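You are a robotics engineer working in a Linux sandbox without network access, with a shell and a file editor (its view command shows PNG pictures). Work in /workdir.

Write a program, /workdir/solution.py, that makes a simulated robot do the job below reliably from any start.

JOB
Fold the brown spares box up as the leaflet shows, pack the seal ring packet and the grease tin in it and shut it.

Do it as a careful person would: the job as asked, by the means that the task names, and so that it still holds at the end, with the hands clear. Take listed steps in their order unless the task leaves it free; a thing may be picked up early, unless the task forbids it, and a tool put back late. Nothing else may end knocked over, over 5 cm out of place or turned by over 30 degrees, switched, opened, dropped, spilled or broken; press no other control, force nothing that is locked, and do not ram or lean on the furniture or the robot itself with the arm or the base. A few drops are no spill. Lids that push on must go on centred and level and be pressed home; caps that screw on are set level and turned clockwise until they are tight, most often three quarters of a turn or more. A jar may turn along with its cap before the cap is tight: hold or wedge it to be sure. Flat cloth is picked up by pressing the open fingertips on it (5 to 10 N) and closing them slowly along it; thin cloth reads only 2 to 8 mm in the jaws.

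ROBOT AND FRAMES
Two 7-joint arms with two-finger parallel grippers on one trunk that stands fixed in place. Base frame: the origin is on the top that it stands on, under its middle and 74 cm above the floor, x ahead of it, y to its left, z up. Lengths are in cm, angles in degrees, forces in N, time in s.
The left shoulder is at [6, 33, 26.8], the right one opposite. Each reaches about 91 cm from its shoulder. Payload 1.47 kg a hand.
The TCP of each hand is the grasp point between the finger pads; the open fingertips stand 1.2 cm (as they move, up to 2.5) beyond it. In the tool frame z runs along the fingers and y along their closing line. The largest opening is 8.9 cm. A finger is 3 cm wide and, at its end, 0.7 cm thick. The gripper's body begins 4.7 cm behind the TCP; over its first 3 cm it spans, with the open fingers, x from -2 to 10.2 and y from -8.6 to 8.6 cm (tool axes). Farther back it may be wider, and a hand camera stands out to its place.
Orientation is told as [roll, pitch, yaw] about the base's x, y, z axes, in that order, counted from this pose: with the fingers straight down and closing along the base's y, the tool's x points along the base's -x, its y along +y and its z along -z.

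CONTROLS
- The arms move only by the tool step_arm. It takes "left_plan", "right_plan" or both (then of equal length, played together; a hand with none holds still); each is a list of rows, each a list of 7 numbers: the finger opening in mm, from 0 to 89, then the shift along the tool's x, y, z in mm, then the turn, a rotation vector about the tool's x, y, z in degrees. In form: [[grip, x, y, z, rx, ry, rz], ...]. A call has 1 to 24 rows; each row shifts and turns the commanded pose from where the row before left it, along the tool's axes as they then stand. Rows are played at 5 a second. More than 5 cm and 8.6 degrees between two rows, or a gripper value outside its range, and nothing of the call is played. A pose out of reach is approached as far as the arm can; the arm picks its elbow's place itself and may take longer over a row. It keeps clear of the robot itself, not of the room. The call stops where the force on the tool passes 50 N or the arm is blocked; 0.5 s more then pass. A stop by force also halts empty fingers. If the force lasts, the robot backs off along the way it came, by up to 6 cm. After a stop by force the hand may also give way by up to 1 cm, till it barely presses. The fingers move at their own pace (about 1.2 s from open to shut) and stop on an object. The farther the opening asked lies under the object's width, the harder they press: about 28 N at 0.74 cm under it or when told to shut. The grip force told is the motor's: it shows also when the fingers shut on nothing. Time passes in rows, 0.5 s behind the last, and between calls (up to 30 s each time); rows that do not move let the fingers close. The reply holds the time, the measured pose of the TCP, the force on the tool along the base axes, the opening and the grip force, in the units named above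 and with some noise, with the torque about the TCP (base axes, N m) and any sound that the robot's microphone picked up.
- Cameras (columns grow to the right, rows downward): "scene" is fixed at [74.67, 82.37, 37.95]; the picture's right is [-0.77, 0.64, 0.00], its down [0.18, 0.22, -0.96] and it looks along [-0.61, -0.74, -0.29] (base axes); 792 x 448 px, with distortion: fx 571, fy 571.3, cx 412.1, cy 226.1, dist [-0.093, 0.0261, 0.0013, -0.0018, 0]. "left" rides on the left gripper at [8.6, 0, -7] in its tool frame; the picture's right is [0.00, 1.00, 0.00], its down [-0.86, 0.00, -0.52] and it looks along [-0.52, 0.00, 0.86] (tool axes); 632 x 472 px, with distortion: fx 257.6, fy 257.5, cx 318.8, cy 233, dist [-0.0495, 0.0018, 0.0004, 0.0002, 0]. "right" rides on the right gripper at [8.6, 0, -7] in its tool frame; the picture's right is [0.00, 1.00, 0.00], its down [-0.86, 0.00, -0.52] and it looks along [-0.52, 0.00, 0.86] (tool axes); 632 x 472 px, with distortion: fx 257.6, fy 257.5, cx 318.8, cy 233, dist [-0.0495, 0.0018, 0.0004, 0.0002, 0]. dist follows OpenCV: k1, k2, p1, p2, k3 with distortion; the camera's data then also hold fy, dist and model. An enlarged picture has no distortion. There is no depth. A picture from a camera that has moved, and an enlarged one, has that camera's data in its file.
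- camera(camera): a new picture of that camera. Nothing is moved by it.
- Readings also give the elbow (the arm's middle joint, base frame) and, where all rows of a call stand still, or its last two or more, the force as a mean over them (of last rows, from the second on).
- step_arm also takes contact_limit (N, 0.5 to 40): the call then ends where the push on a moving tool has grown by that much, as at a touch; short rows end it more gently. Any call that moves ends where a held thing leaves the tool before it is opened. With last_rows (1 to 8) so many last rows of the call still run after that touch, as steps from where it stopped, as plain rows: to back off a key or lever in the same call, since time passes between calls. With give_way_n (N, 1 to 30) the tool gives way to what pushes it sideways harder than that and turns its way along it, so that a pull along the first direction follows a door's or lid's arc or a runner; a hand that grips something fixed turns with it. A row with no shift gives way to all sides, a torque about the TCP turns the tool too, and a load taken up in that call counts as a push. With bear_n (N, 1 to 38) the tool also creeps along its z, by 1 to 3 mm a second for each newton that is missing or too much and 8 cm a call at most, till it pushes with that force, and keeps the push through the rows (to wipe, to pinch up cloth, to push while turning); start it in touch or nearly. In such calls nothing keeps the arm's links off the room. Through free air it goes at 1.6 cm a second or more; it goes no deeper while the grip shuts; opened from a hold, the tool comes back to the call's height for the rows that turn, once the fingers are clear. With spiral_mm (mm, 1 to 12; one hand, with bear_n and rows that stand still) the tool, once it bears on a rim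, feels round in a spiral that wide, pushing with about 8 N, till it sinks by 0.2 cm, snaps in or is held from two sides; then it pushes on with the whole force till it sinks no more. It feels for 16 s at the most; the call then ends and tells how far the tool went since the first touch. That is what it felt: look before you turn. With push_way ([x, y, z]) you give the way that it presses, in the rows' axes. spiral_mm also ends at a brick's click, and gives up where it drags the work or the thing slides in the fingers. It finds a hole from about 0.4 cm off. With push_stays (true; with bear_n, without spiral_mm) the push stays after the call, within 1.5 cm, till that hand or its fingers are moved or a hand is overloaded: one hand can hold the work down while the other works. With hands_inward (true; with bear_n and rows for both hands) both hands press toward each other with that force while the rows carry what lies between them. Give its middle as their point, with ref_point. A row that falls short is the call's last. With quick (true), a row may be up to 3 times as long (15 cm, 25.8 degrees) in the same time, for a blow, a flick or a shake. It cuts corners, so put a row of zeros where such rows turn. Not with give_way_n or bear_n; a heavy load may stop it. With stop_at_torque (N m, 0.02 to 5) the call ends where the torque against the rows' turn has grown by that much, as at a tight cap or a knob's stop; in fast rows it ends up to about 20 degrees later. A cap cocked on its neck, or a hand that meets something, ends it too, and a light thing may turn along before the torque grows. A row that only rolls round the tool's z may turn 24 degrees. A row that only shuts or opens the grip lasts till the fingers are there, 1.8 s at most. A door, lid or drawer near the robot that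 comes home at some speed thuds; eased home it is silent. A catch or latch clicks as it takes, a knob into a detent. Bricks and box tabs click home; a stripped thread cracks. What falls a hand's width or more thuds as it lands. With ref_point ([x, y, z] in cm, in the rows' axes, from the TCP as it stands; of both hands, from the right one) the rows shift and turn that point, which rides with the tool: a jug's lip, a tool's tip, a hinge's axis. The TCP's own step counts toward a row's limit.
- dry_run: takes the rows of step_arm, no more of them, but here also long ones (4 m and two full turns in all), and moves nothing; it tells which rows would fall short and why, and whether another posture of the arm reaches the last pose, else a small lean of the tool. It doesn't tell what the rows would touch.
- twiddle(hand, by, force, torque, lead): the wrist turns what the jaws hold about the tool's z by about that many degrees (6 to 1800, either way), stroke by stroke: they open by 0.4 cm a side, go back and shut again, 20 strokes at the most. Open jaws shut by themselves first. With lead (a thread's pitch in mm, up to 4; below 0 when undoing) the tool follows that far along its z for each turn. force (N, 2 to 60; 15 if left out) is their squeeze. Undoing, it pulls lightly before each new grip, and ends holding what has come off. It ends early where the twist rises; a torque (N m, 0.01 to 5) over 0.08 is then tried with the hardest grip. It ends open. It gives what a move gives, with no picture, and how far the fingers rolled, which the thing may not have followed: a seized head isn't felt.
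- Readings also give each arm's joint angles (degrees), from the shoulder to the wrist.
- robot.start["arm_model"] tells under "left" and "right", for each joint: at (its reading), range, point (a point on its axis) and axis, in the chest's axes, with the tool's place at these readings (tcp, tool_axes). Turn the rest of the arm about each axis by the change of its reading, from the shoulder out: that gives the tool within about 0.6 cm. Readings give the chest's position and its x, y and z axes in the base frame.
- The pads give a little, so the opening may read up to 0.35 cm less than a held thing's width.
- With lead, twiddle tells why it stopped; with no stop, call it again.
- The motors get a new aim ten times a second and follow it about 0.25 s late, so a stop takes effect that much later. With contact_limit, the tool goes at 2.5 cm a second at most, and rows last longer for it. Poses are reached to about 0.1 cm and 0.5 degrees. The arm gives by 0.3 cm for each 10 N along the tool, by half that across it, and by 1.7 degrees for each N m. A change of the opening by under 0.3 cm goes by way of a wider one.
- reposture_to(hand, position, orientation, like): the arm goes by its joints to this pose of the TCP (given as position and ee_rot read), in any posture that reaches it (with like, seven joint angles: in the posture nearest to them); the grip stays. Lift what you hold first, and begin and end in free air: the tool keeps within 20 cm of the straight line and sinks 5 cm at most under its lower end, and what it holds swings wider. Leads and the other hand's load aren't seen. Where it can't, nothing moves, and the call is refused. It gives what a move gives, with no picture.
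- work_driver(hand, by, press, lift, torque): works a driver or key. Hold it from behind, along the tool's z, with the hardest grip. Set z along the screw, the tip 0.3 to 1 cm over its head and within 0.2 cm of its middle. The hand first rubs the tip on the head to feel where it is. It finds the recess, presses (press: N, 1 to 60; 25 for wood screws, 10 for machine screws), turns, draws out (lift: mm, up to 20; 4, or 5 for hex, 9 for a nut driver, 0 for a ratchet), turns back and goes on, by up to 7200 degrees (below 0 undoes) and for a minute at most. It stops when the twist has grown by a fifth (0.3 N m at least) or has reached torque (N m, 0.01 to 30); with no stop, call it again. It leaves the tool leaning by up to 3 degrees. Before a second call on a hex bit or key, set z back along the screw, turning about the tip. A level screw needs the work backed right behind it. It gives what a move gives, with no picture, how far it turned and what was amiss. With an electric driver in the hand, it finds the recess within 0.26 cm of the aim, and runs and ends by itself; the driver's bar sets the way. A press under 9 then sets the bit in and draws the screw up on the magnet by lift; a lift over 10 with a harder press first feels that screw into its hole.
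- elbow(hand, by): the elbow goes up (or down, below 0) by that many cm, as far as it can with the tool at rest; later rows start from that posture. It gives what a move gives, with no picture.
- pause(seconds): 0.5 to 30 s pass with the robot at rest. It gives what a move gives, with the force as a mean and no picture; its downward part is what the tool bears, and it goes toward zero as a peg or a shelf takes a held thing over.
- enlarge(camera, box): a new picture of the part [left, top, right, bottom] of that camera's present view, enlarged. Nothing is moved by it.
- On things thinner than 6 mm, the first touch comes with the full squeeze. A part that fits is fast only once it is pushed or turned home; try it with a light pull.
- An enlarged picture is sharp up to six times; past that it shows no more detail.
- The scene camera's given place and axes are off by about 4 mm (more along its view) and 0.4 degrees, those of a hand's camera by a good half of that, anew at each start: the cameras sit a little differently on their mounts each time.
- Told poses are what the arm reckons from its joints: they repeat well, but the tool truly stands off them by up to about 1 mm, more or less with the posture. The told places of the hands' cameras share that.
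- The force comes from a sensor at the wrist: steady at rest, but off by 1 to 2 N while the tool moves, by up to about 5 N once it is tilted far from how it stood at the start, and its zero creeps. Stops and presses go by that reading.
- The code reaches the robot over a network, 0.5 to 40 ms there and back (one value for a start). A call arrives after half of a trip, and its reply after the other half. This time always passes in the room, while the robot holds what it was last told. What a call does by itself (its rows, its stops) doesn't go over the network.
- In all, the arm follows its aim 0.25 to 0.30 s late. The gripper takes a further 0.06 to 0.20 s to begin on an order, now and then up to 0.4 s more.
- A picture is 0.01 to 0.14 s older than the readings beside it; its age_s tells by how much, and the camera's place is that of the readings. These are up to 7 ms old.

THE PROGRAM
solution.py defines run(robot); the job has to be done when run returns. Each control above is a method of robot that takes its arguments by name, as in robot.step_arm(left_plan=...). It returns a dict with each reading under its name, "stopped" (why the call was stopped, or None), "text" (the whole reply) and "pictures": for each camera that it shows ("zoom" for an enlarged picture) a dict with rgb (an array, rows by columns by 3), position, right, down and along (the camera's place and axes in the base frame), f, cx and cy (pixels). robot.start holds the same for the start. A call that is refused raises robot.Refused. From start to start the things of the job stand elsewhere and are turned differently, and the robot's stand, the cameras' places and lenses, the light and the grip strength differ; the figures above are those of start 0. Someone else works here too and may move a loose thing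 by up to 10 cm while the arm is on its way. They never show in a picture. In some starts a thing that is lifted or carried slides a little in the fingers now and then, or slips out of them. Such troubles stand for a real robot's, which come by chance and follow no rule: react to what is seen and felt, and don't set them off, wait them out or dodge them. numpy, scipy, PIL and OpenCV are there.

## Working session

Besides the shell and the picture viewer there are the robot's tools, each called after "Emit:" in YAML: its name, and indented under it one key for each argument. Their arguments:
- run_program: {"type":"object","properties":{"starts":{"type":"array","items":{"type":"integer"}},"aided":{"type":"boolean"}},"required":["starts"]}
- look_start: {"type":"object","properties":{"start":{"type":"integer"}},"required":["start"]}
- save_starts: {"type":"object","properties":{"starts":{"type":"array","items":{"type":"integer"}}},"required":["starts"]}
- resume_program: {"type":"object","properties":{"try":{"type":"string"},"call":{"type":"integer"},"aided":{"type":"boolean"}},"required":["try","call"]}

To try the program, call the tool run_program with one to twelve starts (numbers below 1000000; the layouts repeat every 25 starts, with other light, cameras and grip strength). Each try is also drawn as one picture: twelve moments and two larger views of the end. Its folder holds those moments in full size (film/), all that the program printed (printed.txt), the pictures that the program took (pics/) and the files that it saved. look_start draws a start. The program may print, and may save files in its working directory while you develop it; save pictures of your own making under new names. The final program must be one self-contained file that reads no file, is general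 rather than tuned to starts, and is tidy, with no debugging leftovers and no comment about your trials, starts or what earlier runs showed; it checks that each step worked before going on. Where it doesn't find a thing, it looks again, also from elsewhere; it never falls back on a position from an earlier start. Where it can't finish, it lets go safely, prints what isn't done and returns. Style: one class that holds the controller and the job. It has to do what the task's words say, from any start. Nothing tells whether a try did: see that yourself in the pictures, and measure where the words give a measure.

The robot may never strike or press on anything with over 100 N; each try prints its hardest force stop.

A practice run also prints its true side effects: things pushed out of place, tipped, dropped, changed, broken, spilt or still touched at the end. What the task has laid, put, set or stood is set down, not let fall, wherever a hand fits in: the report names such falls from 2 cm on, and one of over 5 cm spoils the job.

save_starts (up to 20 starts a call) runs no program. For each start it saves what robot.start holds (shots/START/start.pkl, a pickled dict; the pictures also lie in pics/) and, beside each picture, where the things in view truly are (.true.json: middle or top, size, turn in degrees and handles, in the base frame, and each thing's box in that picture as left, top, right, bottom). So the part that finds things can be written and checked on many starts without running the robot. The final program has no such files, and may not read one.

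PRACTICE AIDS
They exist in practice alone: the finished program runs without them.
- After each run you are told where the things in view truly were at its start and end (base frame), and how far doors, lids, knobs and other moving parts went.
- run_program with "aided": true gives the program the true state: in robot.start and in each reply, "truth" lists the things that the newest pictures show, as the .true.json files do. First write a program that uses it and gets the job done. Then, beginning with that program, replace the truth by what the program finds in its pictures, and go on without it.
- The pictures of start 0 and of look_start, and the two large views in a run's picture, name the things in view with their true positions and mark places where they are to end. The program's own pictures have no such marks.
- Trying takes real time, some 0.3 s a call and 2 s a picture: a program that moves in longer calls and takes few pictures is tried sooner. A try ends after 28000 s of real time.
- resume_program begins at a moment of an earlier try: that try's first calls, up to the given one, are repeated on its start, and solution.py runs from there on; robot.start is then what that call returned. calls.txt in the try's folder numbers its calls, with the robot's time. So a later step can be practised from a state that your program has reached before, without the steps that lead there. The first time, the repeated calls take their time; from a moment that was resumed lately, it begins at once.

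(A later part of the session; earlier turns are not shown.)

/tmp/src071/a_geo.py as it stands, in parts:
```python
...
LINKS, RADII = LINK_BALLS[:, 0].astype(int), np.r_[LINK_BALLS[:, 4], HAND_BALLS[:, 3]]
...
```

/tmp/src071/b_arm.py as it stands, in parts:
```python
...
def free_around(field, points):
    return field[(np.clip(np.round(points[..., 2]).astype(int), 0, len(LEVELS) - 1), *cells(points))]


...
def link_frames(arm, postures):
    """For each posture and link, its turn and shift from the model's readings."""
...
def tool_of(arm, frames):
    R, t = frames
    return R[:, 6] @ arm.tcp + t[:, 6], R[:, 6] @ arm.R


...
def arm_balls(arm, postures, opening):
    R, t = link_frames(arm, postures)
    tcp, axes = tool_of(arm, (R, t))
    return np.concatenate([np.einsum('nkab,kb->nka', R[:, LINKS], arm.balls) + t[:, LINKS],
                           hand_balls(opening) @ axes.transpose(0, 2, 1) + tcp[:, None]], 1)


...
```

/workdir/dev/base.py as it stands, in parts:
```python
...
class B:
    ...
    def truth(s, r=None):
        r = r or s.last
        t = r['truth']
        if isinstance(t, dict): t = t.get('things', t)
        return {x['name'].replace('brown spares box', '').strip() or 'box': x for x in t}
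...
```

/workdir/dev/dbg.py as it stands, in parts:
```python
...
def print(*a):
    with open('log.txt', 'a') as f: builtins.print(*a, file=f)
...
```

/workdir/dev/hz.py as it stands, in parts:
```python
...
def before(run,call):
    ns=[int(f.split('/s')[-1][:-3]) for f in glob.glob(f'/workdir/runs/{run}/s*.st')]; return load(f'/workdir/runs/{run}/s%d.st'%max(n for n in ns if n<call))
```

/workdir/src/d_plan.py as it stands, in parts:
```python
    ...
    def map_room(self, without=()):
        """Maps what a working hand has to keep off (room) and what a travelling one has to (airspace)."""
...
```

Emit:
run_program:
  starts: [59,61,63,66,67,68,60]
  aided: true

```text
start 59: the program ran to its end; ended at 1597 s after 907 calls; force stops 1, the hardest at 50 N; side effects: none; picture: runs/073_start59/film.png
truly, at the start (base frame, cm): brown spares box middle [21.0, -11.8, 0.2], turned -174.0 degrees; seal ring packet middle [3.9, 12.1, 0.9], turned 53.0 degrees; brown spares box inside top [21.0, -11.9, 0.3], turned -174.0 degrees; grease tin middle [15.0, 18.3, 0.9], turned -152.0 degrees; leaflet middle [47.5, -8.3, 13.3], turned -89.0 degrees; marker pen middle [45.0, 34.0, 0.9], turned -70.0 degrees; brown spares box left side middle [32.8, -10.6, 0.2], turned to 0.0 degrees (shut 90.0, open 0.0); brown spares box left back ear middle [34.0, -22.8, 0.2], turned to 0.0 degrees (shut 90.0, open 0.0); brown spares box left front ear middle [31.5, 1.6, 0.2], turned to -0.0 degrees (shut 90.0, open 0.0); brown spares box back wall middle [22.3, -24.0, 0.2], turned to -0.0 degrees (shut 90.0, open 0.0); brown spares box left lid wing middle [34.2, -35.0, 0.2], turned to 0.0 degrees (shut 90.0, open 0.0); brown spares box front wall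 middle [19.8, 0.5, 0.2], turned to -0.0 degrees (shut 90.0, open 0.0); brown spares box wall top middle [19.5, 3.5, 0.2], turned to -0.0 degrees (shut 90.0, open 0.0); brown spares box lid middle [23.5, -35.8, 0.2], turned to 0.0 degrees (shut 90.0, open 0.0); brown spares box inner wall middle [19.2, 6.4, 0.2], turned to -0.0 degrees (shut 90.0, open 0.0); brown spares box right side middle [9.3, -13.0, 0.2], turned to 0.0 degrees (shut 90.0, open 0.0)
truly, at the end (base frame, cm): brown spares box wall top middle [26.8, 18.6, 5.5], turned to 81.1 degrees (shut 90.0, open 0.0); brown spares box lid middle [26.8, 8.5, 5.2], turned to 93.7 degrees (shut 90.0, open 0.0); brown spares box inner wall middle [26.8, 18.2, 2.9], turned to 98.1 degrees (shut 90.0, open 0.0); brown spares box front wall middle [26.8, 18.9, 2.8], turned to 89.5 degrees (shut 90.0, open 0.0); brown spares box lid flap middle [26.8, 17.7, 2.7], turned to 86.2 degrees (shut 90.0, open 0.0); brown spares box left front ear middle [33.0, 18.6, 2.8], turned to 89.6 degrees (shut 90.0, open 0.0); brown spares box left lid wing middle [35.4, 8.8, 3.1], turned to 94.5 degrees (shut 90.0, open 0.0); brown spares box left side middle [36.0, 9.2, 2.8], turned to 89.7 degrees (shut 90.0, open 0.0); brown spares box right lid wing middle [18.1, 8.8, 3.1], turned to 89.9 degrees (shut 90.0, open 0.0); leaflet middle [48.5, -8.1, 13.3], turned -88.0 degrees; brown spares box right side middle [17.7, 9.2, 2.8], turned to 89.7 degrees (shut 90.0, open 0.0); brown spares box back wall middle [26.8, -0.5, 2.8], turned to 88.0 degrees (shut 90.0, open 0.0); marker pen middle [45.0, 34.0, 0.9], turned -70.0 degrees
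truly, parts that move: brown spares box left side turns from 90 (shut) to 0 (open) degrees: 0 at the start, 0 to 146.5 on the way, 89.7 at the end; brown spares box left back ear turns from 90 (shut) to 0 (open) degrees: 0 at the start, -27.9 to 162.5 on the way, 92.9 at the end; brown spares box left front ear turns from 90 (shut) to 0 (open) degrees: -0 at the start, -27.9 to 160.8 on the way, 89.6 at the end; brown spares box back wall turns from 90 (shut) to 0 (open) degrees: -0 at the start, -2.2 to 90.6 on the way, 88 at the end; brown spares box left lid wing turns from 90 (shut) to 0 (open) degrees: 0 at the start, 0 to 160.4 on the way, 94.5 at the end; brown spares box front wall turns from 90 (shut) to 0 (open) degrees: -0 at the start, -0 to 90.7 on the way, 89.5 at the end; brown spares box wall top turns from 90 (shut) to 0 (open) degrees: -0 at the start, -0 to 96.7 on the way, 81.1 at the end; brown spares box lid turns from 90 (shut) to 0 (open) degrees: 0 at the start, -2.6 to 93.7 on the way, 93.7 at the end

start 61: the program ran to its end; ended at 1577 s after 929 calls; force stops 1, the hardest at 50 N; side effects: none; picture: runs/073_start61/film.png
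truly, at the start (base frame, cm): brown spares box middle [17.1, -8.4, 0.2], turned -177.0 degrees; seal ring packet middle [4.1, 18.0, 0.9], turned -76.0 degrees; brown spares box inside top [17.1, -8.5, 0.3], turned -177.0 degrees; grease tin middle [16.7, 26.1, 0.9], turned -47.0 degrees; leaflet middle [43.8, -10.6, 13.3], turned -93.0 degrees; brown spares box left front ear middle [28.2, 4.5, 0.2], turned to -0.0 degrees (shut 90.0, open 0.0); brown spares box left side middle [28.9, -7.7, 0.2], turned to 0.0 degrees (shut 90.0, open 0.0); marker pen middle [45.0, 34.0, 0.9], turned -70.0 degrees; brown spares box left back ear middle [29.6, -19.9, 0.2], turned to 0.0 degrees (shut 90.0, open 0.0); brown spares box front wall middle [16.4, 3.9, 0.2], turned to -0.0 degrees (shut 90.0, open 0.0); brown spares box wall top middle [16.2, 6.9, 0.2], turned to -0.0 degrees (shut 90.0, open 0.0); parts bin middle [49.0, 71.0, 6.3], turned -90.0 degrees; brown spares box inner wall middle [16.0, 9.8, 0.2], turned to -0.0 degrees (shut 90.0, open 0.0); brown spares box back wall middle [17.8, -20.7, 0.2], turned to -0.0 degrees (shut 90.0, open 0.0)
truly, at the end (base frame, cm): brown spares box inside top [19.8, 6.0, 0.3], turned -170.0 degrees; leaflet middle [44.4, -10.9, 13.3], turned -94.0 degrees; brown spares box wall top middle [18.2, 15.4, 5.5], turned to 81.0 degrees (shut 90.0, open 0.0); brown spares box lid middle [19.9, 5.5, 5.2], turned to 93.4 degrees (shut 90.0, open 0.0); brown spares box inner wall middle [18.3, 15.0, 2.9], turned to 98.1 degrees (shut 90.0, open 0.0); brown spares box lid flap middle [18.3, 14.6, 2.8], turned to 86.5 degrees (shut 90.0, open 0.0); brown spares box front wall middle [18.1, 15.7, 2.8], turned to 89.5 degrees (shut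 90.0, open 0.0); brown spares box right lid wing middle [11.2, 4.3, 3.1], turned to 89.8 degrees (shut 90.0, open 0.0); brown spares box right side middle [10.7, 4.6, 2.8], turned to 89.7 degrees (shut 90.0, open 0.0); brown spares box left lid wing middle [28.2, 7.2, 3.1], turned to 95.0 degrees (shut 90.0, open 0.0); brown spares box left side middle [28.8, 7.7, 2.8], turned to 89.7 degrees (shut 90.0, open 0.0); brown spares box back wall middle [21.4, -3.5, 2.8], turned to 88.0 degrees (shut 90.0, open 0.0)
truly, parts that move: brown spares box left front ear turns from 90 (shut) to 0 (open) degrees: -0 at the start, -25.5 to 154.8 on the way, 89.6 at the end; brown spares box left side turns from 90 (shut) to 0 (open) degrees: 0 at the start, 0 to 145.5 on the way, 89.7 at the end; brown spares box left back ear turns from 90 (shut) to 0 (open) degrees: 0 at the start, -25.4 to 166.1 on the way, 92.5 at the end; brown spares box front wall turns from 90 (shut) to 0 (open) degrees: -0 at the start, -0 to 90.7 on the way, 89.5 at the end; brown spares box wall top turns from 90 (shut) to 0 (open) degrees: -0 at the start, -0.1 to 97.2 on the way, 81 at the end; brown spares box inner wall turns from 90 (shut) to 0 (open) degrees: -0 at the start, -0 to 108.6 on the way, 98.1 at the end; brown spares box back wall turns from 90 (shut) to 0 (open) degrees: -0 at the start, -2.2 to 90.6 on the way, 88 at the end; brown spares box left lid wing turns from 90 (shut) to 0 (open) degrees: 0 at the start, 0 to 161.3 on the way, 95 at the end

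start 63: the program ran to its end; ended at 1272 s after 768 calls; force stops 0; side effects: none; picture: runs/073_start63/film.png
truly, at the start (base frame, cm): brown spares box middle [16.5, -7.0, 0.2], turned 173.0 degrees; seal ring packet middle [2.6, 21.1, 0.9], turned 29.0 degrees; brown spares box inside top [16.5, -7.1, 0.3], turned 173.0 degrees; grease tin middle [15.4, 22.7, 0.9], turned 2.0 degrees; brown spares box left front ear middle [29.8, 3.7, 0.2], turned to -0.0 degrees (shut 90.0, open 0.0); leaflet middle [43.6, -19.4, 13.3], turned -95.0 degrees; marker pen middle [45.0, 34.0, 0.9], turned -70.0 degrees; brown spares box left side middle [28.3, -8.5, 0.2], turned to 0.0 degrees (shut 90.0, open 0.0); parts bin middle [49.0, 71.0, 6.3], turned -90.0 degrees; brown spares box inner wall middle [18.9, 11.1, 0.2], turned to -0.0 degrees (shut 90.0, open 0.0); brown spares box wall top middle [18.5, 8.2, 0.2], turned to -0.0 degrees (shut 90.0, open 0.0); brown spares box front wall middle [18.1, 5.3, 0.2], turned to -0.0 degrees (shut 90.0, open 0.0); brown spares box left back ear middle [26.7, -20.6, 0.2], turned to 0.0 degrees (shut 90.0, open 0.0)
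truly, at the end (base frame, cm): brown spares box inside top [25.0, 5.3, 0.3], turned 174.0 degrees; leaflet middle [42.3, -25.8, 13.3], turned -98.0 degrees; brown spares box wall top middle [26.0, 14.8, 5.5], turned to 81.0 degrees (shut 90.0, open 0.0); brown spares box lid middle [24.9, 4.8, 5.3], turned to 93.0 degrees (shut 90.0, open 0.0); brown spares box right lid wing middle [16.4, 6.1, 3.2], turned to 93.5 degrees (shut 90.0, open 0.0); brown spares box right side middle [15.9, 6.5, 2.8], turned to 89.7 degrees (shut 90.0, open 0.0); brown spares box lid flap middle [25.9, 14.0, 2.9], turned to 86.9 degrees (shut 90.0, open 0.0); brown spares box inner wall middle [26.0, 14.4, 2.9], turned to 98.2 degrees (shut 90.0, open 0.0); brown spares box front wall middle [26.1, 15.1, 2.8], turned to 89.5 degrees (shut 90.0, open 0.0); brown spares box back wall middle [23.9, -4.2, 2.8], turned to 88.0 degrees (shut 90.0, open 0.0); brown spares box left lid wing middle [33.6, 4.2, 3.2], turned to 90.1 degrees (shut 90.0, open 0.0); brown spares box left side middle [34.1, 4.5, 2.8], turned to 89.6 degrees (shut 90.0, open 0.0)
truly, parts that move: brown spares box left front ear turns from 90 (shut) to 0 (open) degrees: -0 at the start, -26.5 to 152.2 on the way, 89.6 at the end; brown spares box left side turns from 90 (shut) to 0 (open) degrees: 0 at the start, 0 to 145.8 on the way, 89.6 at the end; brown spares box inner wall turns from 90 (shut) to 0 (open) degrees: -0 at the start, -0 to 104.9 on the way, 98.2 at the end; brown spares box wall top turns from 90 (shut) to 0 (open) degrees: -0 at the start, -0.1 to 97.5 on the way, 81 at the end; brown spares box front wall turns from 90 (shut) to 0 (open) degrees: -0 at the start, -0 to 90.5 on the way, 89.5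 at the end; brown spares box left back ear turns from 90 (shut) to 0 (open) degrees: 0 at the start, -26.5 to 163.3 on the way, 92.3 at the end; brown spares box back wall turns from 90 (shut) to 0 (open) degrees: -0 at the start, -2.3 to 90.6 on the way, 88 at the end; brown spares box left lid wing turns from 90 (shut) to 0 (open) degrees: 0 at the start, 0 to 161.3 on the way, 90.1 at the end

start 66: the program ran to its end; ended at 1213 s after 729 calls; force stops 0; side effects: none; picture: runs/073_start66/film.png
truly, at the start (base frame, cm): brown spares box middle [20.1, -8.2, 0.2], turned 175.0 degrees; seal ring packet middle [7.4, 17.1, 0.9], turned 114.0 degrees; brown spares box inside top [20.1, -8.3, 0.3], turned 175.0 degrees; grease tin middle [33.3, 19.6, 0.9], turned 16.0 degrees; leaflet middle [50.0, -9.5, 13.3], turned -89.0 degrees; brown spares box left side middle [31.9, -9.2, 0.2], turned to 0.0 degrees (shut 90.0, open 0.0); brown spares box left front ear middle [32.9, 3.0, 0.2], turned to -0.0 degrees (shut 90.0, open 0.0); marker pen middle [45.0, 34.0, 0.9], turned -70.0 degrees; brown spares box left back ear middle [30.8, -21.4, 0.2], turned to 0.0 degrees (shut 90.0, open 0.0); brown spares box front wall middle [21.1, 4.1, 0.2], turned to -0.0 degrees (shut 90.0, open 0.0); brown spares box wall top middle [21.4, 7.1, 0.2], turned to -0.0 degrees (shut 90.0, open 0.0); brown spares box inner wall middle [21.6, 10.0, 0.2], turned to -0.0 degrees (shut 90.0, open 0.0); brown spares box back wall middle [19.0, -20.4, 0.2], turned to -0.0 degrees (shut 90.0, open 0.0); brown spares box left lid wing middle [28.8, -33.5, 0.2], turned to 0.0 degrees (shut 90.0, open 0.0); brown spares box right side middle [8.3, -7.2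, 0.2], turned to 0.0 degrees (shut 90.0, open 0.0); brown spares box right front ear middle [9.4, 5.0, 0.2], turned to -0.0 degrees (shut 90.0, open 0.0)
truly, at the end (base frame, cm): brown spares box inside top [24.0, 10.9, 0.3], turned -168.0 degrees; brown spares box wall top middle [22.0, 20.2, 5.5], turned to 81.4 degrees (shut 90.0, open 0.0); brown spares box lid middle [24.1, 10.4, 5.1], turned to 94.2 degrees (shut 90.0, open 0.0); leaflet middle [50.0, -9.5, 13.3], turned -89.0 degrees; brown spares box inner wall middle [22.1, 19.8, 2.9], turned to 97.7 degrees (shut 90.0, open 0.0); brown spares box front wall middle [21.9, 20.5, 2.8], turned to 89.5 degrees (shut 90.0, open 0.0); brown spares box lid flap middle [22.2, 19.4, 2.6], turned to 85.6 degrees (shut 90.0, open 0.0); brown spares box left lid wing middle [32.6, 12.5, 3.0], turned to 89.6 degrees (shut 90.0, open 0.0); brown spares box left side middle [32.9, 13.0, 2.8], turned to 89.8 degrees (shut 90.0, open 0.0); brown spares box right lid wing middle [15.7, 8.8, 3.0], turned to 94.9 degrees (shut 90.0, open 0.0); brown spares box right side middle [15.0, 9.1, 2.8], turned to 89.6 degrees (shut 90.0, open 0.0); brown spares box back wall middle [26.0, 1.5, 2.8], turned to 87.8 degrees (shut 90.0, open 0.0); marker pen middle [45.0, 34.0, 0.9], turned -70.0 degrees
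truly, parts that move: brown spares box left side turns from 90 (shut) to 0 (open) degrees: 0 at the start, 0 to 145.2 on the way, 89.8 at the end; brown spares box left front ear turns from 90 (shut) to 0 (open) degrees: -0 at the start, -24.8 to 153.7 on the way, 89.6 at the end; brown spares box left back ear turns from 90 (shut) to 0 (open) degrees: 0 at the start, -24.8 to 167.5 on the way, 90.3 at the end; brown spares box front wall turns from 90 (shut) to 0 (open) degrees: -0 at the start, -0 to 90.6 on the way, 89.5 at the end; brown spares box wall top turns from 90 (shut) to 0 (open) degrees: -0 at the start, -0 to 97.1 on the way, 81.4 at the end; brown spares box inner wall turns from 90 (shut) to 0 (open) degrees: -0 at the start, -0 to 108.8 on the way, 97.7 at the end; brown spares box back wall turns from 90 (shut) to 0 (open) degrees: -0 at the start, -0.2 to 90.6 on the way, 87.8 at the end; brown spares box left lid wing turns from 90 (shut) to 0 (open) degrees: 0 at the start, 0 to 161.5 on the way, 89.6 at the end

start 67: the program ran to its end; ended at 1233 s after 724 calls; force stops 0; side effects: none; picture: runs/073_start67/film.png
truly, at the start (base frame, cm): brown spares box middle [17.0, -9.6, 0.2], turned 180.0 degrees; seal ring packet middle [-0.3, 16.5, 0.9], turned -168.0 degrees; brown spares box inside top [17.0, -9.8, 0.3], turned 180.0 degrees; leaflet middle [44.1, -23.5, 13.3], turned -94.0 degrees; marker pen middle [45.0, 34.0, 0.9], turned -70.0 degrees; brown spares box left side middle [28.8, -9.6, 0.2], turned to 0.0 degrees (shut 90.0, open 0.0); brown spares box left front ear middle [28.9, 2.6, 0.2], turned to -0.0 degrees (shut 90.0, open 0.0); brown spares box left back ear middle [28.8, -21.9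, 0.2], turned to 0.0 degrees (shut 90.0, open 0.0); brown spares box front wall middle [17.1, 2.7, 0.2], turned to -0.0 degrees (shut 90.0, open 0.0); brown spares box left lid wing middle [27.7, -34.1, 0.2], turned to 0.0 degrees (shut 90.0, open 0.0); brown spares box back wall middle [17.0, -21.9, 0.2], turned to -0.0 degrees (shut 90.0, open 0.0); brown spares box wall top middle [17.1, 5.7, 0.2], turned to -0.0 degrees (shut 90.0, open 0.0); brown spares box inner wall middle [17.1, 8.7, 0.2], turned to -0.0 degrees (shut 90.0, open 0.0)
truly, at the end (base frame, cm): brown spares box inside top [25.1, 6.0, 0.3], turned -177.0 degrees; brown spares box wall top middle [24.6, 15.5, 5.5], turned to 81.0 degrees (shut 90.0, open 0.0); brown spares box lid middle [25.1, 5.5, 5.3], turned to 92.9 degrees (shut 90.0, open 0.0); brown spares box right lid wing middle [16.4, 5.4, 3.2], turned to 89.8 degrees (shut 90.0, open 0.0); brown spares box right side middle [15.9, 5.7, 2.8], turned to 89.6 degrees (shut 90.0, open 0.0); brown spares box lid flap middle [24.6, 14.7, 3.0], turned to 87.0 degrees (shut 90.0, open 0.0); brown spares box inner wall middle [24.6, 15.1, 2.9], turned to 98.1 degrees (shut 90.0, open 0.0); brown spares box front wall middle [24.6, 15.8, 2.8], turned to 89.5 degrees (shut 90.0, open 0.0); brown spares box back wall middle [25.5, -3.6, 2.8], turned to 88.0 degrees (shut 90.0, open 0.0); leaflet middle [44.1, -23.5, 13.3], turned -94.0 degrees; brown spares box left lid wing middle [33.5, 6.2, 3.2], turned to 95.9 degrees (shut 90.0, open 0.0); brown spares box left side middle [34.2, 6.6, 2.8], turned to 89.7 degrees (shut 90.0, open 0.0)
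truly, parts that move: brown spares box left side turns from 90 (shut) to 0 (open) degrees: 0 at the start, 0 to 143.3 on the way, 89.7 at the end; brown spares box left front ear turns from 90 (shut) to 0 (open) degrees: -0 at the start, -19.5 to 153.2 on the way, 89.6 at the end; brown spares box left back ear turns from 90 (shut) to 0 (open) degrees: 0 at the start, -19.5 to 166.5 on the way, 92.8 at the end; brown spares box front wall turns from 90 (shut) to 0 (open) degrees: -0 at the start, -0.1 to 90.5 on the way, 89.5 at the end; brown spares box left lid wing turns from 90 (shut) to 0 (open) degrees: 0 at the start, 0 to 162.8 on the way, 95.9 at the end; brown spares box back wall turns from 90 (shut) to 0 (open) degrees: -0 at the start, -2.2 to 90.6 on the way, 88 at the end; brown spares box wall top turns from 90 (shut) to 0 (open) degrees: -0 at the start, -0.2 to 96.8 on the way, 81 at the end; brown spares box inner wall turns from 90 (shut) to 0 (open) degrees: -0 at the start, -0 to 108.2 on the way, 98.1 at the end

start 68: the program ran to its end; ended at 527 s after 311 calls; force stops 0; side effects: spares right side is still touched; picture: runs/073_start68/film.png
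truly, at the start (base frame, cm): brown spares box middle [15.2, -12.4, 0.2], turned -177.0 degrees; seal ring packet middle [2.4, 15.1, 0.9], turned -104.0 degrees; brown spares box inside top [15.2, -12.5, 0.3], turned -177.0 degrees; grease tin middle [14.4, 15.6, 0.9], turned -158.0 degrees; leaflet middle [44.1, -8.8, 13.3], turned -102.0 degrees; brown spares box left back ear middle [27.6, -24.0, 0.2], turned to 0.0 degrees (shut 90.0, open 0.0); brown spares box left side middle [27.0, -11.8, 0.2], turned to 0.0 degrees (shut 90.0, open 0.0); brown spares box left front ear middle [26.4, 0.4, 0.2], turned to -0.0 degrees (shut 90.0, open 0.0); marker pen middle [45.0, 34.0, 0.9], turned -70.0 degrees; brown spares box left lid wing middle [27.2, -36.3, 0.2], turned to 0.0 degrees (shut 90.0, open 0.0); brown spares box back wall middle [15.8, -24.7, 0.2], turned to -0.0 degrees (shut 90.0, open 0.0); brown spares box inner wall middle [14.3, 5.9, 0.2], turned to -0.0 degrees (shut 90.0, open 0.0); brown spares box wall top middle [14.4, 2.9, 0.2], turned to -0.0 degrees (shut 90.0, open 0.0); brown spares box front wall middle [14.6, -0.1, 0.2], turned to -0.0 degrees (shut 90.0, open 0.0); brown spares box lid middle [16.4, -36.5, 0.2], turned to 0.0 degrees (shut 90.0, open 0.0)
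truly, at the end (base frame, cm): brown spares box middle [16.4, 16.1, 0.2], turned 113.0 degrees; seal ring packet middle [29.9, 38.9, 0.9], turned -81.0 degrees; brown spares box inside top [16.2, 16.1, 0.3], turned 113.0 degrees; grease tin middle [38.0, 36.7, 0.9], turned -165.0 degrees; brown spares box right side middle [12.2, 26.1, 2.3], turned to 51.8 degrees (shut 90.0, open 0.0); brown spares box right front ear middle [23.4, 30.9, 2.2], turned to 0.0 degrees (shut 90.0, open 0.0); brown spares box left back ear middle [9.2, 1.7, 2.4], turned to 0.3 degrees (shut 90.0, open 0.0); brown spares box front wall middle [27.7, 21.0, 0.2], turned to -0.0 degrees (shut 90.0, open 0.0); brown spares box left lid wing middle [-1.9, -3.4, 0.2], turned to 0.1 degrees (shut 90.0, open 0.0); brown spares box wall top middle [30.5, 22.1, 0.2], turned to 0.2 degrees (shut 90.0, open 0.0); brown spares box left side middle [20.5, 6.5, 2.4], turned to 58.9 degrees (shut 90.0, open 0.0); brown spares box left front ear middle [31.8, 11.3, 2.4], turned to 0.1 degrees (shut 90.0, open 0.0); brown spares box inner wall middle [33.2, 23.3, 0.2], turned to 0.2 degrees (shut 90.0, open 0.0); brown spares box right back ear middle [0.9, 21.3, 2.2], turned to -1.1 degrees (shut 90.0, open 0.0); brown spares box back wall middle [5.0, 11.3, 0.2], turned to 0.0 degrees (shut 90.0, open 0.0); brown spares box lid middle [-5.8, 6.7, 0.2], turned to 0.0 degrees (shut 90.0, open 0.0)
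truly, parts that move: brown spares box left back ear turns from 90 (shut) to 0 (open) degrees: 0 at the start, 0 to 0.4 on the way, 0.3 at the end; brown spares box left side turns from 90 (shut) to 0 (open) degrees: 0 at the start, 0 to 101.5 on the way, 58.9 at the end; brown spares box left front ear turns from 90 (shut) to 0 (open) degrees: -0 at the start, -0 to 0.2 on the way, 0.1 at the end; brown spares box left lid wing turns from 90 (shut) to 0 (open) degrees: 0 at the start, 0 to 0.1 on the way, 0.1 at the end; brown spares box back wall turns from 90 (shut) to 0 (open) degrees: -0 at the start, -0.2 to 0.2 on the way, 0 at the end; brown spares box inner wall turns from 90 (shut) to 0 (open) degrees: -0 at the start, -0 to 0.2 on the way, 0.2 at the end; brown spares box wall top turns from 90 (shut) to 0 (open) degrees: -0 at the start, -0.2 to 0.3 on the way, 0.2 at the end; brown spares box front wall turns from 90 (shut) to 0 (open) degrees: -0 at the start, -0.1 to 0.2 on the way, -0 at the end

start 60: the program ran to its end; ended at 652 s after 383 calls; force stops 1, the hardest at 50 N; side effects: none; picture: runs/073_start60/film.png
truly, at the start (base frame, cm): brown spares box middle [23.7, 7.5, 0.2], turned 1.0 degrees; seal ring packet middle [24.5, -26.1, 0.9], turned 120.0 degrees; brown spares box inside top [23.7, 7.7, 0.3], turned 1.0 degrees; grease tin middle [11.6, -23.1, 0.9], turned -118.0 degrees; brown spares box right side middle [35.6, 7.7, 0.2], turned to 0.0 degrees (shut 90.0, open 0.0); brown spares box right front ear middle [35.7, -4.6, 0.2], turned to -0.0 degrees (shut 90.0, open 0.0); brown spares box right back ear middle [35.4, 19.9, 0.2], turned to 0.0 degrees (shut 90.0, open 0.0); brown spares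 box front wall middle [23.9, -4.8, 0.2], turned to -0.0 degrees (shut 90.0, open 0.0); brown spares box wall top middle [23.9, -7.8, 0.2], turned to -0.0 degrees (shut 90.0, open 0.0); brown spares box inner wall middle [24.0, -10.7, 0.2], turned to -0.0 degrees (shut 90.0, open 0.0); brown spares box back wall middle [23.6, 19.8, 0.2], turned to -0.0 degrees (shut 90.0, open 0.0)
truly, at the end (base frame, cm): brown spares box middle [23.7, 5.1, 0.2], turned 2.0 degrees; seal ring packet middle [24.5, -26.1, 0.9], turned 120.0 degrees; brown spares box inside top [23.7, 5.2, 0.3], turned 2.0 degrees; grease tin middle [11.6, -23.1, 0.9], turned -118.0 degrees; brown spares box inner wall middle [24.2, -6.9, 6.4], turned to 30.5 degrees (shut 90.0, open 0.0); brown spares box wall top middle [24.3, -8.5, 4.0], turned to 56.5 degrees (shut 90.0, open 0.0); brown spares box left front ear middle [17.6, -4.2, 3.1], turned to 96.2 degrees (shut 90.0, open 0.0); brown spares box left side middle [14.3, 4.7, 2.8], turned to 84.0 degrees (shut 90.0, open 0.0); brown spares box front wall middle [24.2, -6.6, 1.9], turned to 41.2 degrees (shut 90.0, open 0.0); brown spares box right front ear middle [30.6, -4.1, 3.1], turned to 87.1 degrees (shut 90.0, open 0.0); brown spares box left back ear middle [16.8, 13.8, 3.1], turned to 96.7 degrees (shut 90.0, open 0.0); brown spares box lid middle [22.8, 29.2, 0.2], turned to 0.0 degrees (shut 90.0, open 0.0); brown spares box left lid wing middle [12.0, 29.1, 0.2], turned to 0.1 degrees (shut 90.0, open 0.0); brown spares box right side middle [33.1, 5.4, 2.8], turned to 84.6 degrees (shut 90.0, open 0.0); brown spares box right back ear middle [29.8, 14.5, 3.1], turned to 92.9 degrees (shut 90.0, open 0.0); brown spares box back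 wall middle [23.2, 17.4, 0.2], turned to -0.0 degrees (shut 90.0, open 0.0)
truly, parts that move: brown spares box right side turns from 90 (shut) to 0 (open) degrees: 0 at the start, 0 to 143.7 on the way, 84.6 at the end; brown spares box right front ear turns from 90 (shut) to 0 (open) degrees: -0 at the start, -20.6 to 152 on the way, 87.1 at the end; brown spares box right back ear turns from 90 (shut) to 0 (open) degrees: 0 at the start, -20.6 to 163.2 on the way, 92.9 at the end; brown spares box front wall turns from 90 (shut) to 0 (open) degrees: -0 at the start, -0 to 90.7 on the way, 41.2 at the end; brown spares box wall top turns from 90 (shut) to 0 (open) degrees: -0 at the start, -0 to 100.9 on the way, 56.5 at the end; brown spares box inner wall turns from 90 (shut) to 0 (open) degrees: -0 at the start, -0 to 64 on the way, 30.5 at the end; brown spares box back wall turns from 90 (shut) to 0 (open) degrees: -0 at the start, -5.4 to 0.2 on the way, -0 at the end; brown spares box right lid wing turns from 90 (shut) to 0 (open) degrees: 0 at the start, 0 to 0.4 on the way, 0.3 at the end
```

```bash
cd /workdir && dev/c 073 59,61,63,68,60 | cut -c1-260
```

```text
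== 59 #16 @21,-12,186 
set packet aside: disturbed 27 [0. 0. 0.] [-0.9 5.7 -0.5] #47 
set packet aside: #64 @23,-14,182 
move box: BUMP 113 leaflet [1. 0.2 0. 0.2] reposture_to right [39.8 -53.9 -46.3 148.5 59.2 38.3 -114 #128 @22,-3,184 
move box: #155 @21,4,186 
move box: rf #182 @21,6,186 r1.3 FORCE191 !stopped in row 2 (left hand): the force on the tool passed i #200 
move box: #443 @24,6,180 #493 FW=91/90 WT=90/75 IW=90/104 fS=90/89 fFE=90/90 nS=90/89 nFE=90/90 
move box: #592 @25,6,162 #621 BW=3/4 fG=50/52 nG=54/52 
move box: #640 @25,12,168 r0.7 #665 fG=112/95 
near wing: #690 @26,12,172 BW=1/0 
near wing: #716 @28,11,178 
move box: #836 @27,9,180 #859 disturbed 849 [0. -0.1 -0.2] #906 BW=90/90 L=91/94 FL=89/86 The box is folded, packed and shut. END t1597 real 1285 cpu 114
== 61 rf #15 @17,-9,183 
move box: #127 @18,2,183 
move box: FORCE137 !stopped in row 12 (right hand): the force on the tool passed #143 @19,4,182 
move box: #161 @19,5,181 r1.2 #191 fS=47/52 nS=54/52 
move box: #235 @24,6,168 #262 nS=85/84 nFE=0/-8 nBE=0/-8 
near front ear: BUMP 283 leaflet [0.5 -0.2 0. -0.2] step_arm [111.6 19.4 -86.6 155.8 -143.2 -37.3 69.7] [1 #293 @24,5,164 nS=72/73 nFE=95/95 
move box: #311 @23,6,168 nS=72/84 #339 fS=81/81 fFE=89/89 
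move box: #380 @22,3,174 r1.2 #409 nS=76/76 nBE=96/94 
move box: #532 @25,9,168 #586 
move box: #608 @19,9,168 #639 BW=4/4 fG=50/51 nG=52/52 
move box: #657 @25,9,162 r1.2 #684 fG=111/95 
near wing: #712 @25,9,170 BW=0/0 nG=46/52 
near wing: #740 @27,8,174 
move box: #864 @19,6,186 r0.0 #883 disturbed 874 [0.1 0.1 0.] r0.3 #928 @20,6,190 BW=88/88 L=91/93 FL=89/86 s[-0.8 -0.4] g[-0.7 0.1] The box is folded, packed and shut. END t1577 real 1322 cpu 143
== 63 rf #15 @16,-7,173 
set packet aside: rf disturbed 58 [0. 0. 0.] [-0. 0.1 1.5] #63 
move box: r0.6 #83 @20,2,174 
set packet aside: disturbed 90 [0. 0. 0.] [0.4 0.2 0.] #95 #122 fS=50/52 nS=52/50 
near back ear: BUMP 287 leaflet [-1.3 -6.4 0. -0.6] reposture_to right [63.6 -28. -37.8 114.7 35.6 57.2 - #290 fS=80/86 nS=76/74 nBE=96/96 
move box: #419 @24,9,168 #469 
move box: #488 @22,9,162 #519 BW=3/4 fG=52/51 nG=49/52 
move box: #537 @24,15,162 #567 fG=96/95 
move box: rf #589 @24,6,174 r0.9 #613 nG=94/94 
shut lid: r1.0 #764 BW=90/88 L=87/93 FL=89/87 nBE=96/92 s[-0.2 -0.5] The box is folded, packed and shut. END t1272 real 1032 cpu 96
== 68 #16 @15,-12,183 
move box: r-0.5 #122 @16,-4,178 s[0. 0.5] g[0.2 0.6] 
move box: #143 @17,3,166 s[0. 0.5] g[0.2 0.6] 
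move box: #165 @18,9,155 s[-0.1 0.5] g[0.2 0.5] 
move box: #184 @18,12,148 g[0.2 0.5] 
far side: #261 @17,14,135 fS=58/57 g[0.2 0.5] 
far side: #286 @16,16,124 
far side: #311 @16,16,113 g[0.2 0.5] END t527 real 464 cpu 49
== 60 #17 @24,8,1 
move box: #126 @25,3,0 #156 @26,4,2 nS=74/73 nFE=100/96 
roll front wall over: FORCE296 !stopped in row 1 (left hand): the force on the tool passed i #305 FW=52/52 WT=64/55 IW=20/30 nFE=100/89 
roll front wall over: !an ear is in the way. SHORT 334 ["rm cant take that pose from this posture; short by 0.0 cm and 3.0 degrees)"] #347 FW=36/44 WT=78/56 nFE=100/96 
roll front wall over: r1.2 !an ear is in the way. #383 FW=15/41 WT=90/56 END t652 real 570 cpu 43
```

```bash
cd /workdir && dev/f 073_start60 "FOLD THE NEAR FRONT" 1 14 | cut -c1-150; dev/f 073_start60 "ROLL THE FRONT" 1 75 | cut -c1-150
```

```text
FOLD THE NEAR FRONT EAR
  room 0.7 -> [24.5 3. 0.] 2.8 4s
MOVE THE BOX
  room 2.8 [(r), (l)]
117 r[0. 0.1 0.] g36.9 [0.1 -0. -0.2]
118 r[0.1 0.1 0.1] g2.7 fS=90 [0.2 -0. -0.2]
119 r[0.4 -0. -0.1] g2.7 [1.4 -4.5 -0.8]
120 r[0. 0.2 -0.2] g36.9 fS=84 [1.3 -4.4 -0.8]
  #126 t216 [24.6 3. 0.] err [-0.1 -0. 0.] 
  room 2.8 [(l, (((8.0), 0), 0, 315)), (r)]
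139 r[0.3 0. 0.6] [0.1 0. 0.]
140 r[-0.7 -2.8 8.4] [0.2 0. 0.]
141 r[-0.8 -0.6 9.6] [0.2 0. 0.]
142 r[-0.9 -0.7 9.6] [0.2 0. 0.]
ROLL THE FRONT WALL OVER
  room 2.8 [(r, (5, 0, 15)), (l)]
274 l[0.4 -0.1 -0.2] g31.9 [0.2 0.1 0.]
275 l[0.3 0.2 0.1] g2.7 fS=90 [-0.2 0.2 -0.5]
276 l[0.1 -0.1 -0.4] r[0.3 0.3 -0.1] g2.7 BW=-5 fS=85 B=5 [-0.2 0.2 -0.5]
277 r[-0.3 -1.5 0.3] [0. 0.2 0.1]
278 l[0.8 5.4 0.] r[-0.3 -6.4 1.2] [-0.1 0.5 -0.5]
279 l[0.3 1.3 -0.4] r[0.5 -1.1 0.3] g3.0 FW=85 WT=7 IW=6 BW=0 fS=90 fFE=89 B=0 [-0.2 0.2 -0.5]
280 l[0.8 3.6 -0.9] r[-0.4 -0.2 8.3] FW=91 WT=65 IW=11 fFE=97 [-0.1 0.3 -0.5]
281 l[0.8 3.4 -0.8] r[-1.8 -0. 11.1] WT=78 fFE=94 nS=87 nFE=99 [-0.1 0.3 -0.5]
282 l[0.7 3.2 -1.] r[-2.9 -1.6 18.4] WT=85 IW=5 [-0.1 0.3 -0.5]
284 r[2.7 -0.7 4.6] WT=83 fFE=90 [-0.3 0.2 -1.1]
285 l[0.4 0.1 0.1] r[2. -0.2 4.7] g36.1 [-0.3 0.2 -1.1]
286 l[0.2 0.2 -0.1] r[1.6 0. 4.5] [-0.3 0.2 -1.1]
287 l[0.3 -0.4 1.3] r[1.6 -0.1 4.7] [-0.3 0.2 -1.1]
288 l[-2.8 1.3 17.2] r[1.6 -0.2 4.6] [-0.3 0.2 -1.1]
289 l[-1.5 -1.1 13.2] r[1.5 -0.4 4.6] [-0.3 0.2 -1.1]
290 l[-1.3 -0.9 13.3] r[-0.2 1. 2.6] g60.0 FW=87 IW=8 nFE=94 [-0.3 0.2 -1.1]
291 l[-1.3 -0.5 13.4] r[-1.5 1.2 5.5] g55.9 WT=91 IW=21 nFE=92 [-0.3 0.2 -1.1]
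292 l[-1.3 -0.9 13.] r[-1.6 1.6 5.3] g47.5 WT=88 IW=32 [-0.3 0.2 -1.1]
293 l[-1.5 -1. 13.1] r[-0.4 1.5 3.7] g39.1 IW=41 [-0.3 0.2 -1.1]
294 l[-1.3 -0.8 13.2] r[1.3 1.5 3.1] g35.7 WT=97 IW=44 [-0.3 0.2 -1.1]
295 l[-1.2 -0.7 13.4] r[0.9 1.8 2.7] g35.7 FW=89 IW=57 [-0.3 0.2 -1.1]
   STOP 296 step_arm stopped in row 1 (left hand): the force on the tool passed its limit at 50 N (the readings are from after the l[0.2 -0.3 0.2]z2.8
296 r[0.4 -1. 0.3] g25.8 IW=64 [-0.3 -0. -1.1]
Trying to roll the front wall over: stopped in row 1 (left hand): the force on the tool passed its limit at 50 N (the readings are from after the stop
  #305 t500 [24. 4.8 2.9] err [-0.3 -0. 0.] FW=52/52 WT=64/55 IW=20/30 nFE=100/89
ROLL THE FRONT WALL OVER
  room 1.8 [(r, (5, 0, 0)), (l)]
318 l[0.3 0.1 -0.4] g32.3 [0.3 0. -0.]
319 l[0.3 0.2 -0.4] g2.7 fS=90 [-0. 0.1 -0.6]
320 r[-0. -0.6 1.4] FW=80 WT=65 nFE=92 [-0. 0.2 -0.6]
321 r[-3.2 -1.8 15.4] WT=75 IW=27 nS=86 [-0. 0.2 -0.6]
322 r[-2.6 -2.8 18.6] WT=82 IW=25 nS=89 [-0. 0.2 -0.6]
324 r[1.7 0. 3.2] FW=69 WT=72 IW=39 nFE=99 [-0. 0.1 -0.6]
325 l[0.3 0.2 -0.2] r[1.5 0.1 3.] g36.9 [-0.1 0.1 -0.6]
326 l[0.1 0.2 -0.2] r[0.8 -0.1 3.] [-0.1 0.1 -0.6]
327 l[-1.5 1.3 5.9] r[0.8 -0. 2.8] [-0.1 0.1 -0.6]
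328 l[-3.1 2. 17.6] r[0.8 0.1 2.8] [-0.1 0.1 -0.6]
329 l[-0.4 1.2 14.1] r[0.8 -0.1 2.8] [-0.1 0.1 -0.6]
330 l[-0.5 0.8 14.2] r[0.4 0.1 0.6] g59.7 FW=38 WT=65 IW=35 fS=85 fFE=84 nFE=96 [-0.1 0.1 -0.6]
331 l[-0.3 1. 13.8] r[-0.4 -2.9 6.6] g55.9 FW=32 WT=82 IW=41 fS=87 fFE=91 [-0.1 0.1 -0.6]
332 l[-0.3 1. 13.7] r[-2. -9.9 17.8] g50.5 WT=91 IW=33 fFE=95 nFE=100 [-0.1 0.1 -0.6]
333 l[-0.7 3.4 13.4] r[-4. -17. 28.9] g45.2 WT=101 IW=22 [-0. 0.2 -0.6]
Trying to roll the front wall over: an ear is in the way.
   SHORT 334 ["rm cant take that pose from this posture; short by 0.0 cm and 3.0 degrees)"]
  #347 t580 [23.9 5.1 2.6] err [-0.1 0.2 0.3] FW=36/44 WT=78/56 nFE=100/96
ROLL THE FRONT WALL OVER
  room 1.2 [(r, (5, 0, 15)), (l)]
360 l[0.1 0.1 -0.3] g31.5 [0.1 -0.2 -0.3]
361 l[-0.2 0.3 -0.5] g2.7 fS=90 [0. -0.2 0.2]
362 r[0.6 -1.3 2.5] FW=88 WT=64 fFE=90 nFE=101 [-0.1 -0.1 -0.3]
363 r[-3.3 -0.1 14.9] FW=90 WT=69 IW=24 nS=86 nFE=105 [-0.1 -0.1 -0.3]
364 r[-5.6 -0.6 19.8] WT=74 IW=20 [-0.1 -0.1 -0.3]
366 r[2. -0.8 3.5] FW=69 IW=37 nS=90 nFE=102 [-0.2 -0.1 -0.3]
367 l[-0.2 0. -0.2] r[1.5 -0.4 3.4] g36.1 [-0.2 -0.1 -0.3]
368 l[0. 0.2 -0.3] r[1.3 -0.4 3.] [-0.2 -0.1 -0.3]
369 l[-0.5 -0.2 2.9] r[1.1 -0.3 3.] [-0.2 -0.1 -0.3]
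370 l[-2.3 0.5 14.3] r[1.3 -0.6 3.] [-0.2 -0.1 -0.3]
371 l[-1.8 -1.4 14.6] r[1.3 -0.4 3.1] [-0.2 -0.1 -0.3]
372 l[-1.3 -1. 14.2] r[-0. -0.1 0.9] g60.4 FW=38 WT=67 fS=85 fFE=84 nFE=96 [-0.2 -0.1 -0.3]
373 l[-1.6 -1.1 14.3] r[-0.9 -3.9 8.9] g56.6 FW=32 WT=84 IW=40 fS=89 fFE=88 [-0.2 -0.1 -0.3]
374 l[-1.3 -0. 14.8] r[-3.6 -11.1 21.2] g51.7 WT=94 IW=30 fFE=92 nFE=99 [-0.2 -0.1 -0.3]
Trying to roll the front wall over: an ear is in the way.
  #383 t652 [23.8 5.1 2.9] err [0.1 0.1 0.6] FW=15/41 WT=90/56
END t652 real 570 cpu 43
```

```bash
cd /workdir && dev/f 073_start68 "RAISE THE SIDES" 1 2 | cut -c1-150;  dev/f 073_start68 "FOLD THE FAR SIDE" 1 16 | cut -c1-150; for s in 59 61; do grep -B4 -A3 "passed its" runs/073_start$s/log.txt | cut -c1-220; done; grep BUMP runs/073_start{59,61,63}/log.txt | cut -c1-260
```

```text
RAISE THE SIDES
  room -9.0 -> [17.8 12. 144.] 2.7 16s
FOLD THE FAR SIDE
  room 2.8 [(r, (7.5, 180, 0)), (l)]
246 l[0.6 0.3 0.5] [-0.1 -0.3 -0.]
247 l[-2.7 0.4 13.4] [-0.1 -0.3 -0.]
248 l[-2.7 0.5 13.3] [-0.1 -0.3 -0.]
249 l[-2.9 -1.1 18.3] [-0.1 -0.3 -0.]
250 l[-2.8 -1. 18.3] [-0.1 -0.3 -0.]
251 l[-0.7 -0.1 14.3] [-0.1 -0.3 -0.]
252 l[-5.8 -4.4 16.7] r[9.4 2.8 7.8] fS=99 [-1.1 1.3 -10.6]
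254 l[-4.3 -2.9 16.5] r[-0.3 0.2 -0.1] fS=57 [-1.2 1.3 -11.4]
  #261 t448 [16.7 13.9 134.6] err [0.1 0.2 0.] fS=58/57 g[0.2 0.5]
FOLD THE FAR SIDE
  room 2.8 [(r, (7.5, 180, 0)), (l)]
270 l[-0.8 -0.2 0.6] [-0.1 -0.2 -0.]
271 l[-3.4 0.6 12.7] [-0.1 -0.2 -0.]
272 l[-2.5 1.1 14.3] [-0.1 -0.2 -0.]
     . 167 l[1.5 3.6 7.7] r[-0.1  3.2  9. ]  [-0.5  1.1  0.1]
   refused 175 left [-99. -51.  19.  60.   7. 170. -64.] it found no way there; nothing moved
  #182 t304 [ 21.    5.8 185.8] err [ 0.3  0.  -0. ] 
  room 1.3 [('l', (-7.5, 180, 0)), ('r', (-7.5, 0, 0))]
   STOP 191 step_arm stopped in row 2 (left hand): the force on the tool passed its limit at 50 N (the readings are from after the  l[-0.6 -0.5  2.3]z2.7 r[-0.9 -0.2  0.7]z2.6
     . 191 l[-0.4  0.5  2.2] r[-0.5  0.2  0.7] g13.1  [-0.3 -0.   0. ]
Trying to raise the sides: stopped in row 2 (left hand): the force on the tool passed its limit at 50 N (the readings are from after the stop); the commanded pose is now the measured one.
  #200 t330 [ 21.    5.8 185.9] err [0.3 0.  0.1] 
RAISE THE SIDES
  room 1.8 [('l', (-7.5, 0, -15)), ('r', (-7.5, 180, 0))]
  #127 t215 [ 18.4   2.1 182.7] err [ 0.  -0.1 -0.2] 
MOVE THE BOX
  room 1.8 [('l', None), ('r', None)]
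     . 136 l[-0.1  0.4  0.1] r[-0.1 -0.1  0.8]  [-0.   0.1  0.2]
   STOP 137 step_arm stopped in row 12 (right hand): the force on the tool passed its limit at 50 N (the readings are from after th l[-1.3 -0.4  2.8]z2.7 r[-0.2  0.   1. ]z2.7
     . 137 l[-1.4  0.   1.9] r[-0.1  0.3  1.3]  [ 0.5  1.8 -0.4]
Trying to move the box: stopped in row 12 (right hand): the force on the tool passed its limit at 50 N (the readings are from after the stop); the commanded pose is now the measured one.
  #143 t235 [ 18.9   3.8 182.2] err [-0.  -0.1 -0.1] 
MOVE THE BOX
  room 2.6 [('l', None), ('r', None)]
runs/073_start59/log.txt:   BUMP 113 leaflet [1.  0.2 0.  0.2] reposture_to right [  39.8  -53.9  -46.3  148.5   59.2   38.3 -114.7] [ 88.  -43.4 -77.9 139.6 122.4 -54.  -31.9]
runs/073_start61/log.txt:   BUMP 283 leaflet [ 0.5 -0.2  0.  -0.2] step_arm None [ 111.6   19.4  -86.6  155.8 -143.2  -37.3   69.7] [ 137.4   25.3 -114.4  153.7 -148.1  -50.6   73.9] [ 32.4   6.5  20.8 151.   68.2  26.8  91.4] [ 31.3  -7.8  19.9 153.2  56.5  3
runs/073_start63/log.txt:   BUMP 287 leaflet [-1.3 -6.4  0.  -0.6] reposture_to right [  63.6  -28.   -37.8  114.7   35.6   57.2 -146.6] [  52.7  -27.6  -28.3  126.3   -4.    90.9 -145.2]
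```

```bash
cd /workdir && cat > /tmp/q.py <<'E'
exec(open('dev/hz.py').read())
for run,call,a,c in (('073_start63',287,[63.6,-28,-37.8,114.7,35.6,57.2,-146.6],[52.7,-27.6,-28.3,126.3,-4,90.9,-145.2]),('073_start59',113,[39.8,-53.9,-46.3,148.5,59.2,38.3,-114.7],[88,-43.4,-77.9,139.6,122.4,-54,-31.9])):
    b=before(run,call); b.map_room(); print(b.leaflet, b.truth['leaflet']['centre'])
    arm=b.arm['right']
    for q in np.linspace(a,c,7):
        B=arm_balls(arm,q[None],89)[0]; f=free_around(b.room,B)-RADII; print(tool_of(arm,link_frames(arm,q[None]))[0], '%.1f'%f[7:].min(), f[7:].argmin()+7, B[f[7:].argmin()+7])
E
python3 /tmp/q.py; sed -n '281,290p' runs/073_start63/calls.txt;  sed -n '110,115p' runs/073_start59/calls.txt
```

```text
[ 34. -19. 264.] [43.6, -19.4, 13.3]
[[45.8 -7.3 50.2]] 10.2 31 [ 48.1 -16.6  54.8]
[[43.6 -8.  46. ]] 11.7 31 [ 46.7 -16.3  51.9]
[[41.4 -9.4 42. ]] 12.7 31 [ 45.3 -16.5  49. ]
[[ 39.3 -11.6  38.3]] 12.0 39 [ 38.4 -15.3  35.9]
[[ 37.3 -14.5  35. ]] 12.0 39 [ 36.5 -18.5  33.2]
[[ 35.4 -17.9  32.3]] 12.2 31 [ 41.1 -20.2  41. ]
[[ 33.6 -21.7  30.2]] 11.1 31 [ 39.8 -22.4  38.8]
[ 38.   -8.5 270. ] [47.5, -8.3, 13.3]
[[ 46.5 -28.1  41.7]] 7.8 38 [ 50.3 -30.2  42.7]
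[[ 51.3 -31.6  39.2]] 3.8 38 [ 54.4 -34.6  38.2]
[[ 54.1 -34.8  33.8]] 2.3 38 [ 55.8 -38.   31.2]
[[ 54.1 -37.3  27. ]] 3.3 39 [ 54.9 -34.5  30.3]
[[ 51.1 -38.8  20.1]] 4.3 39 [ 53.8 -37.1  23.2]
[[ 45.5 -39.6  14.8]] 8.1 35 [ 48.6 -39.6  23. ]
[[ 38.3 -39.9  12.3]] 10.0 39 [ 42.6 -40.7  12.8]
281 475.1 s step_arm
282 477.7 s reposture_to
283 478.4 s reposture_to
284 480.3 s reposture_to
285 481.6 s reposture_to
286 485.2 s reposture_to
287 486.9 s reposture_to
288 488.6 s reposture_to
289 488.6 s camera
290 488.6 s camera
110 174.6 s step_arm
111 179.0 s reposture_to
112 181.5 s reposture_to
113 184.1 s reposture_to
114 185.0 s reposture_to
115 185.1 s camera
```

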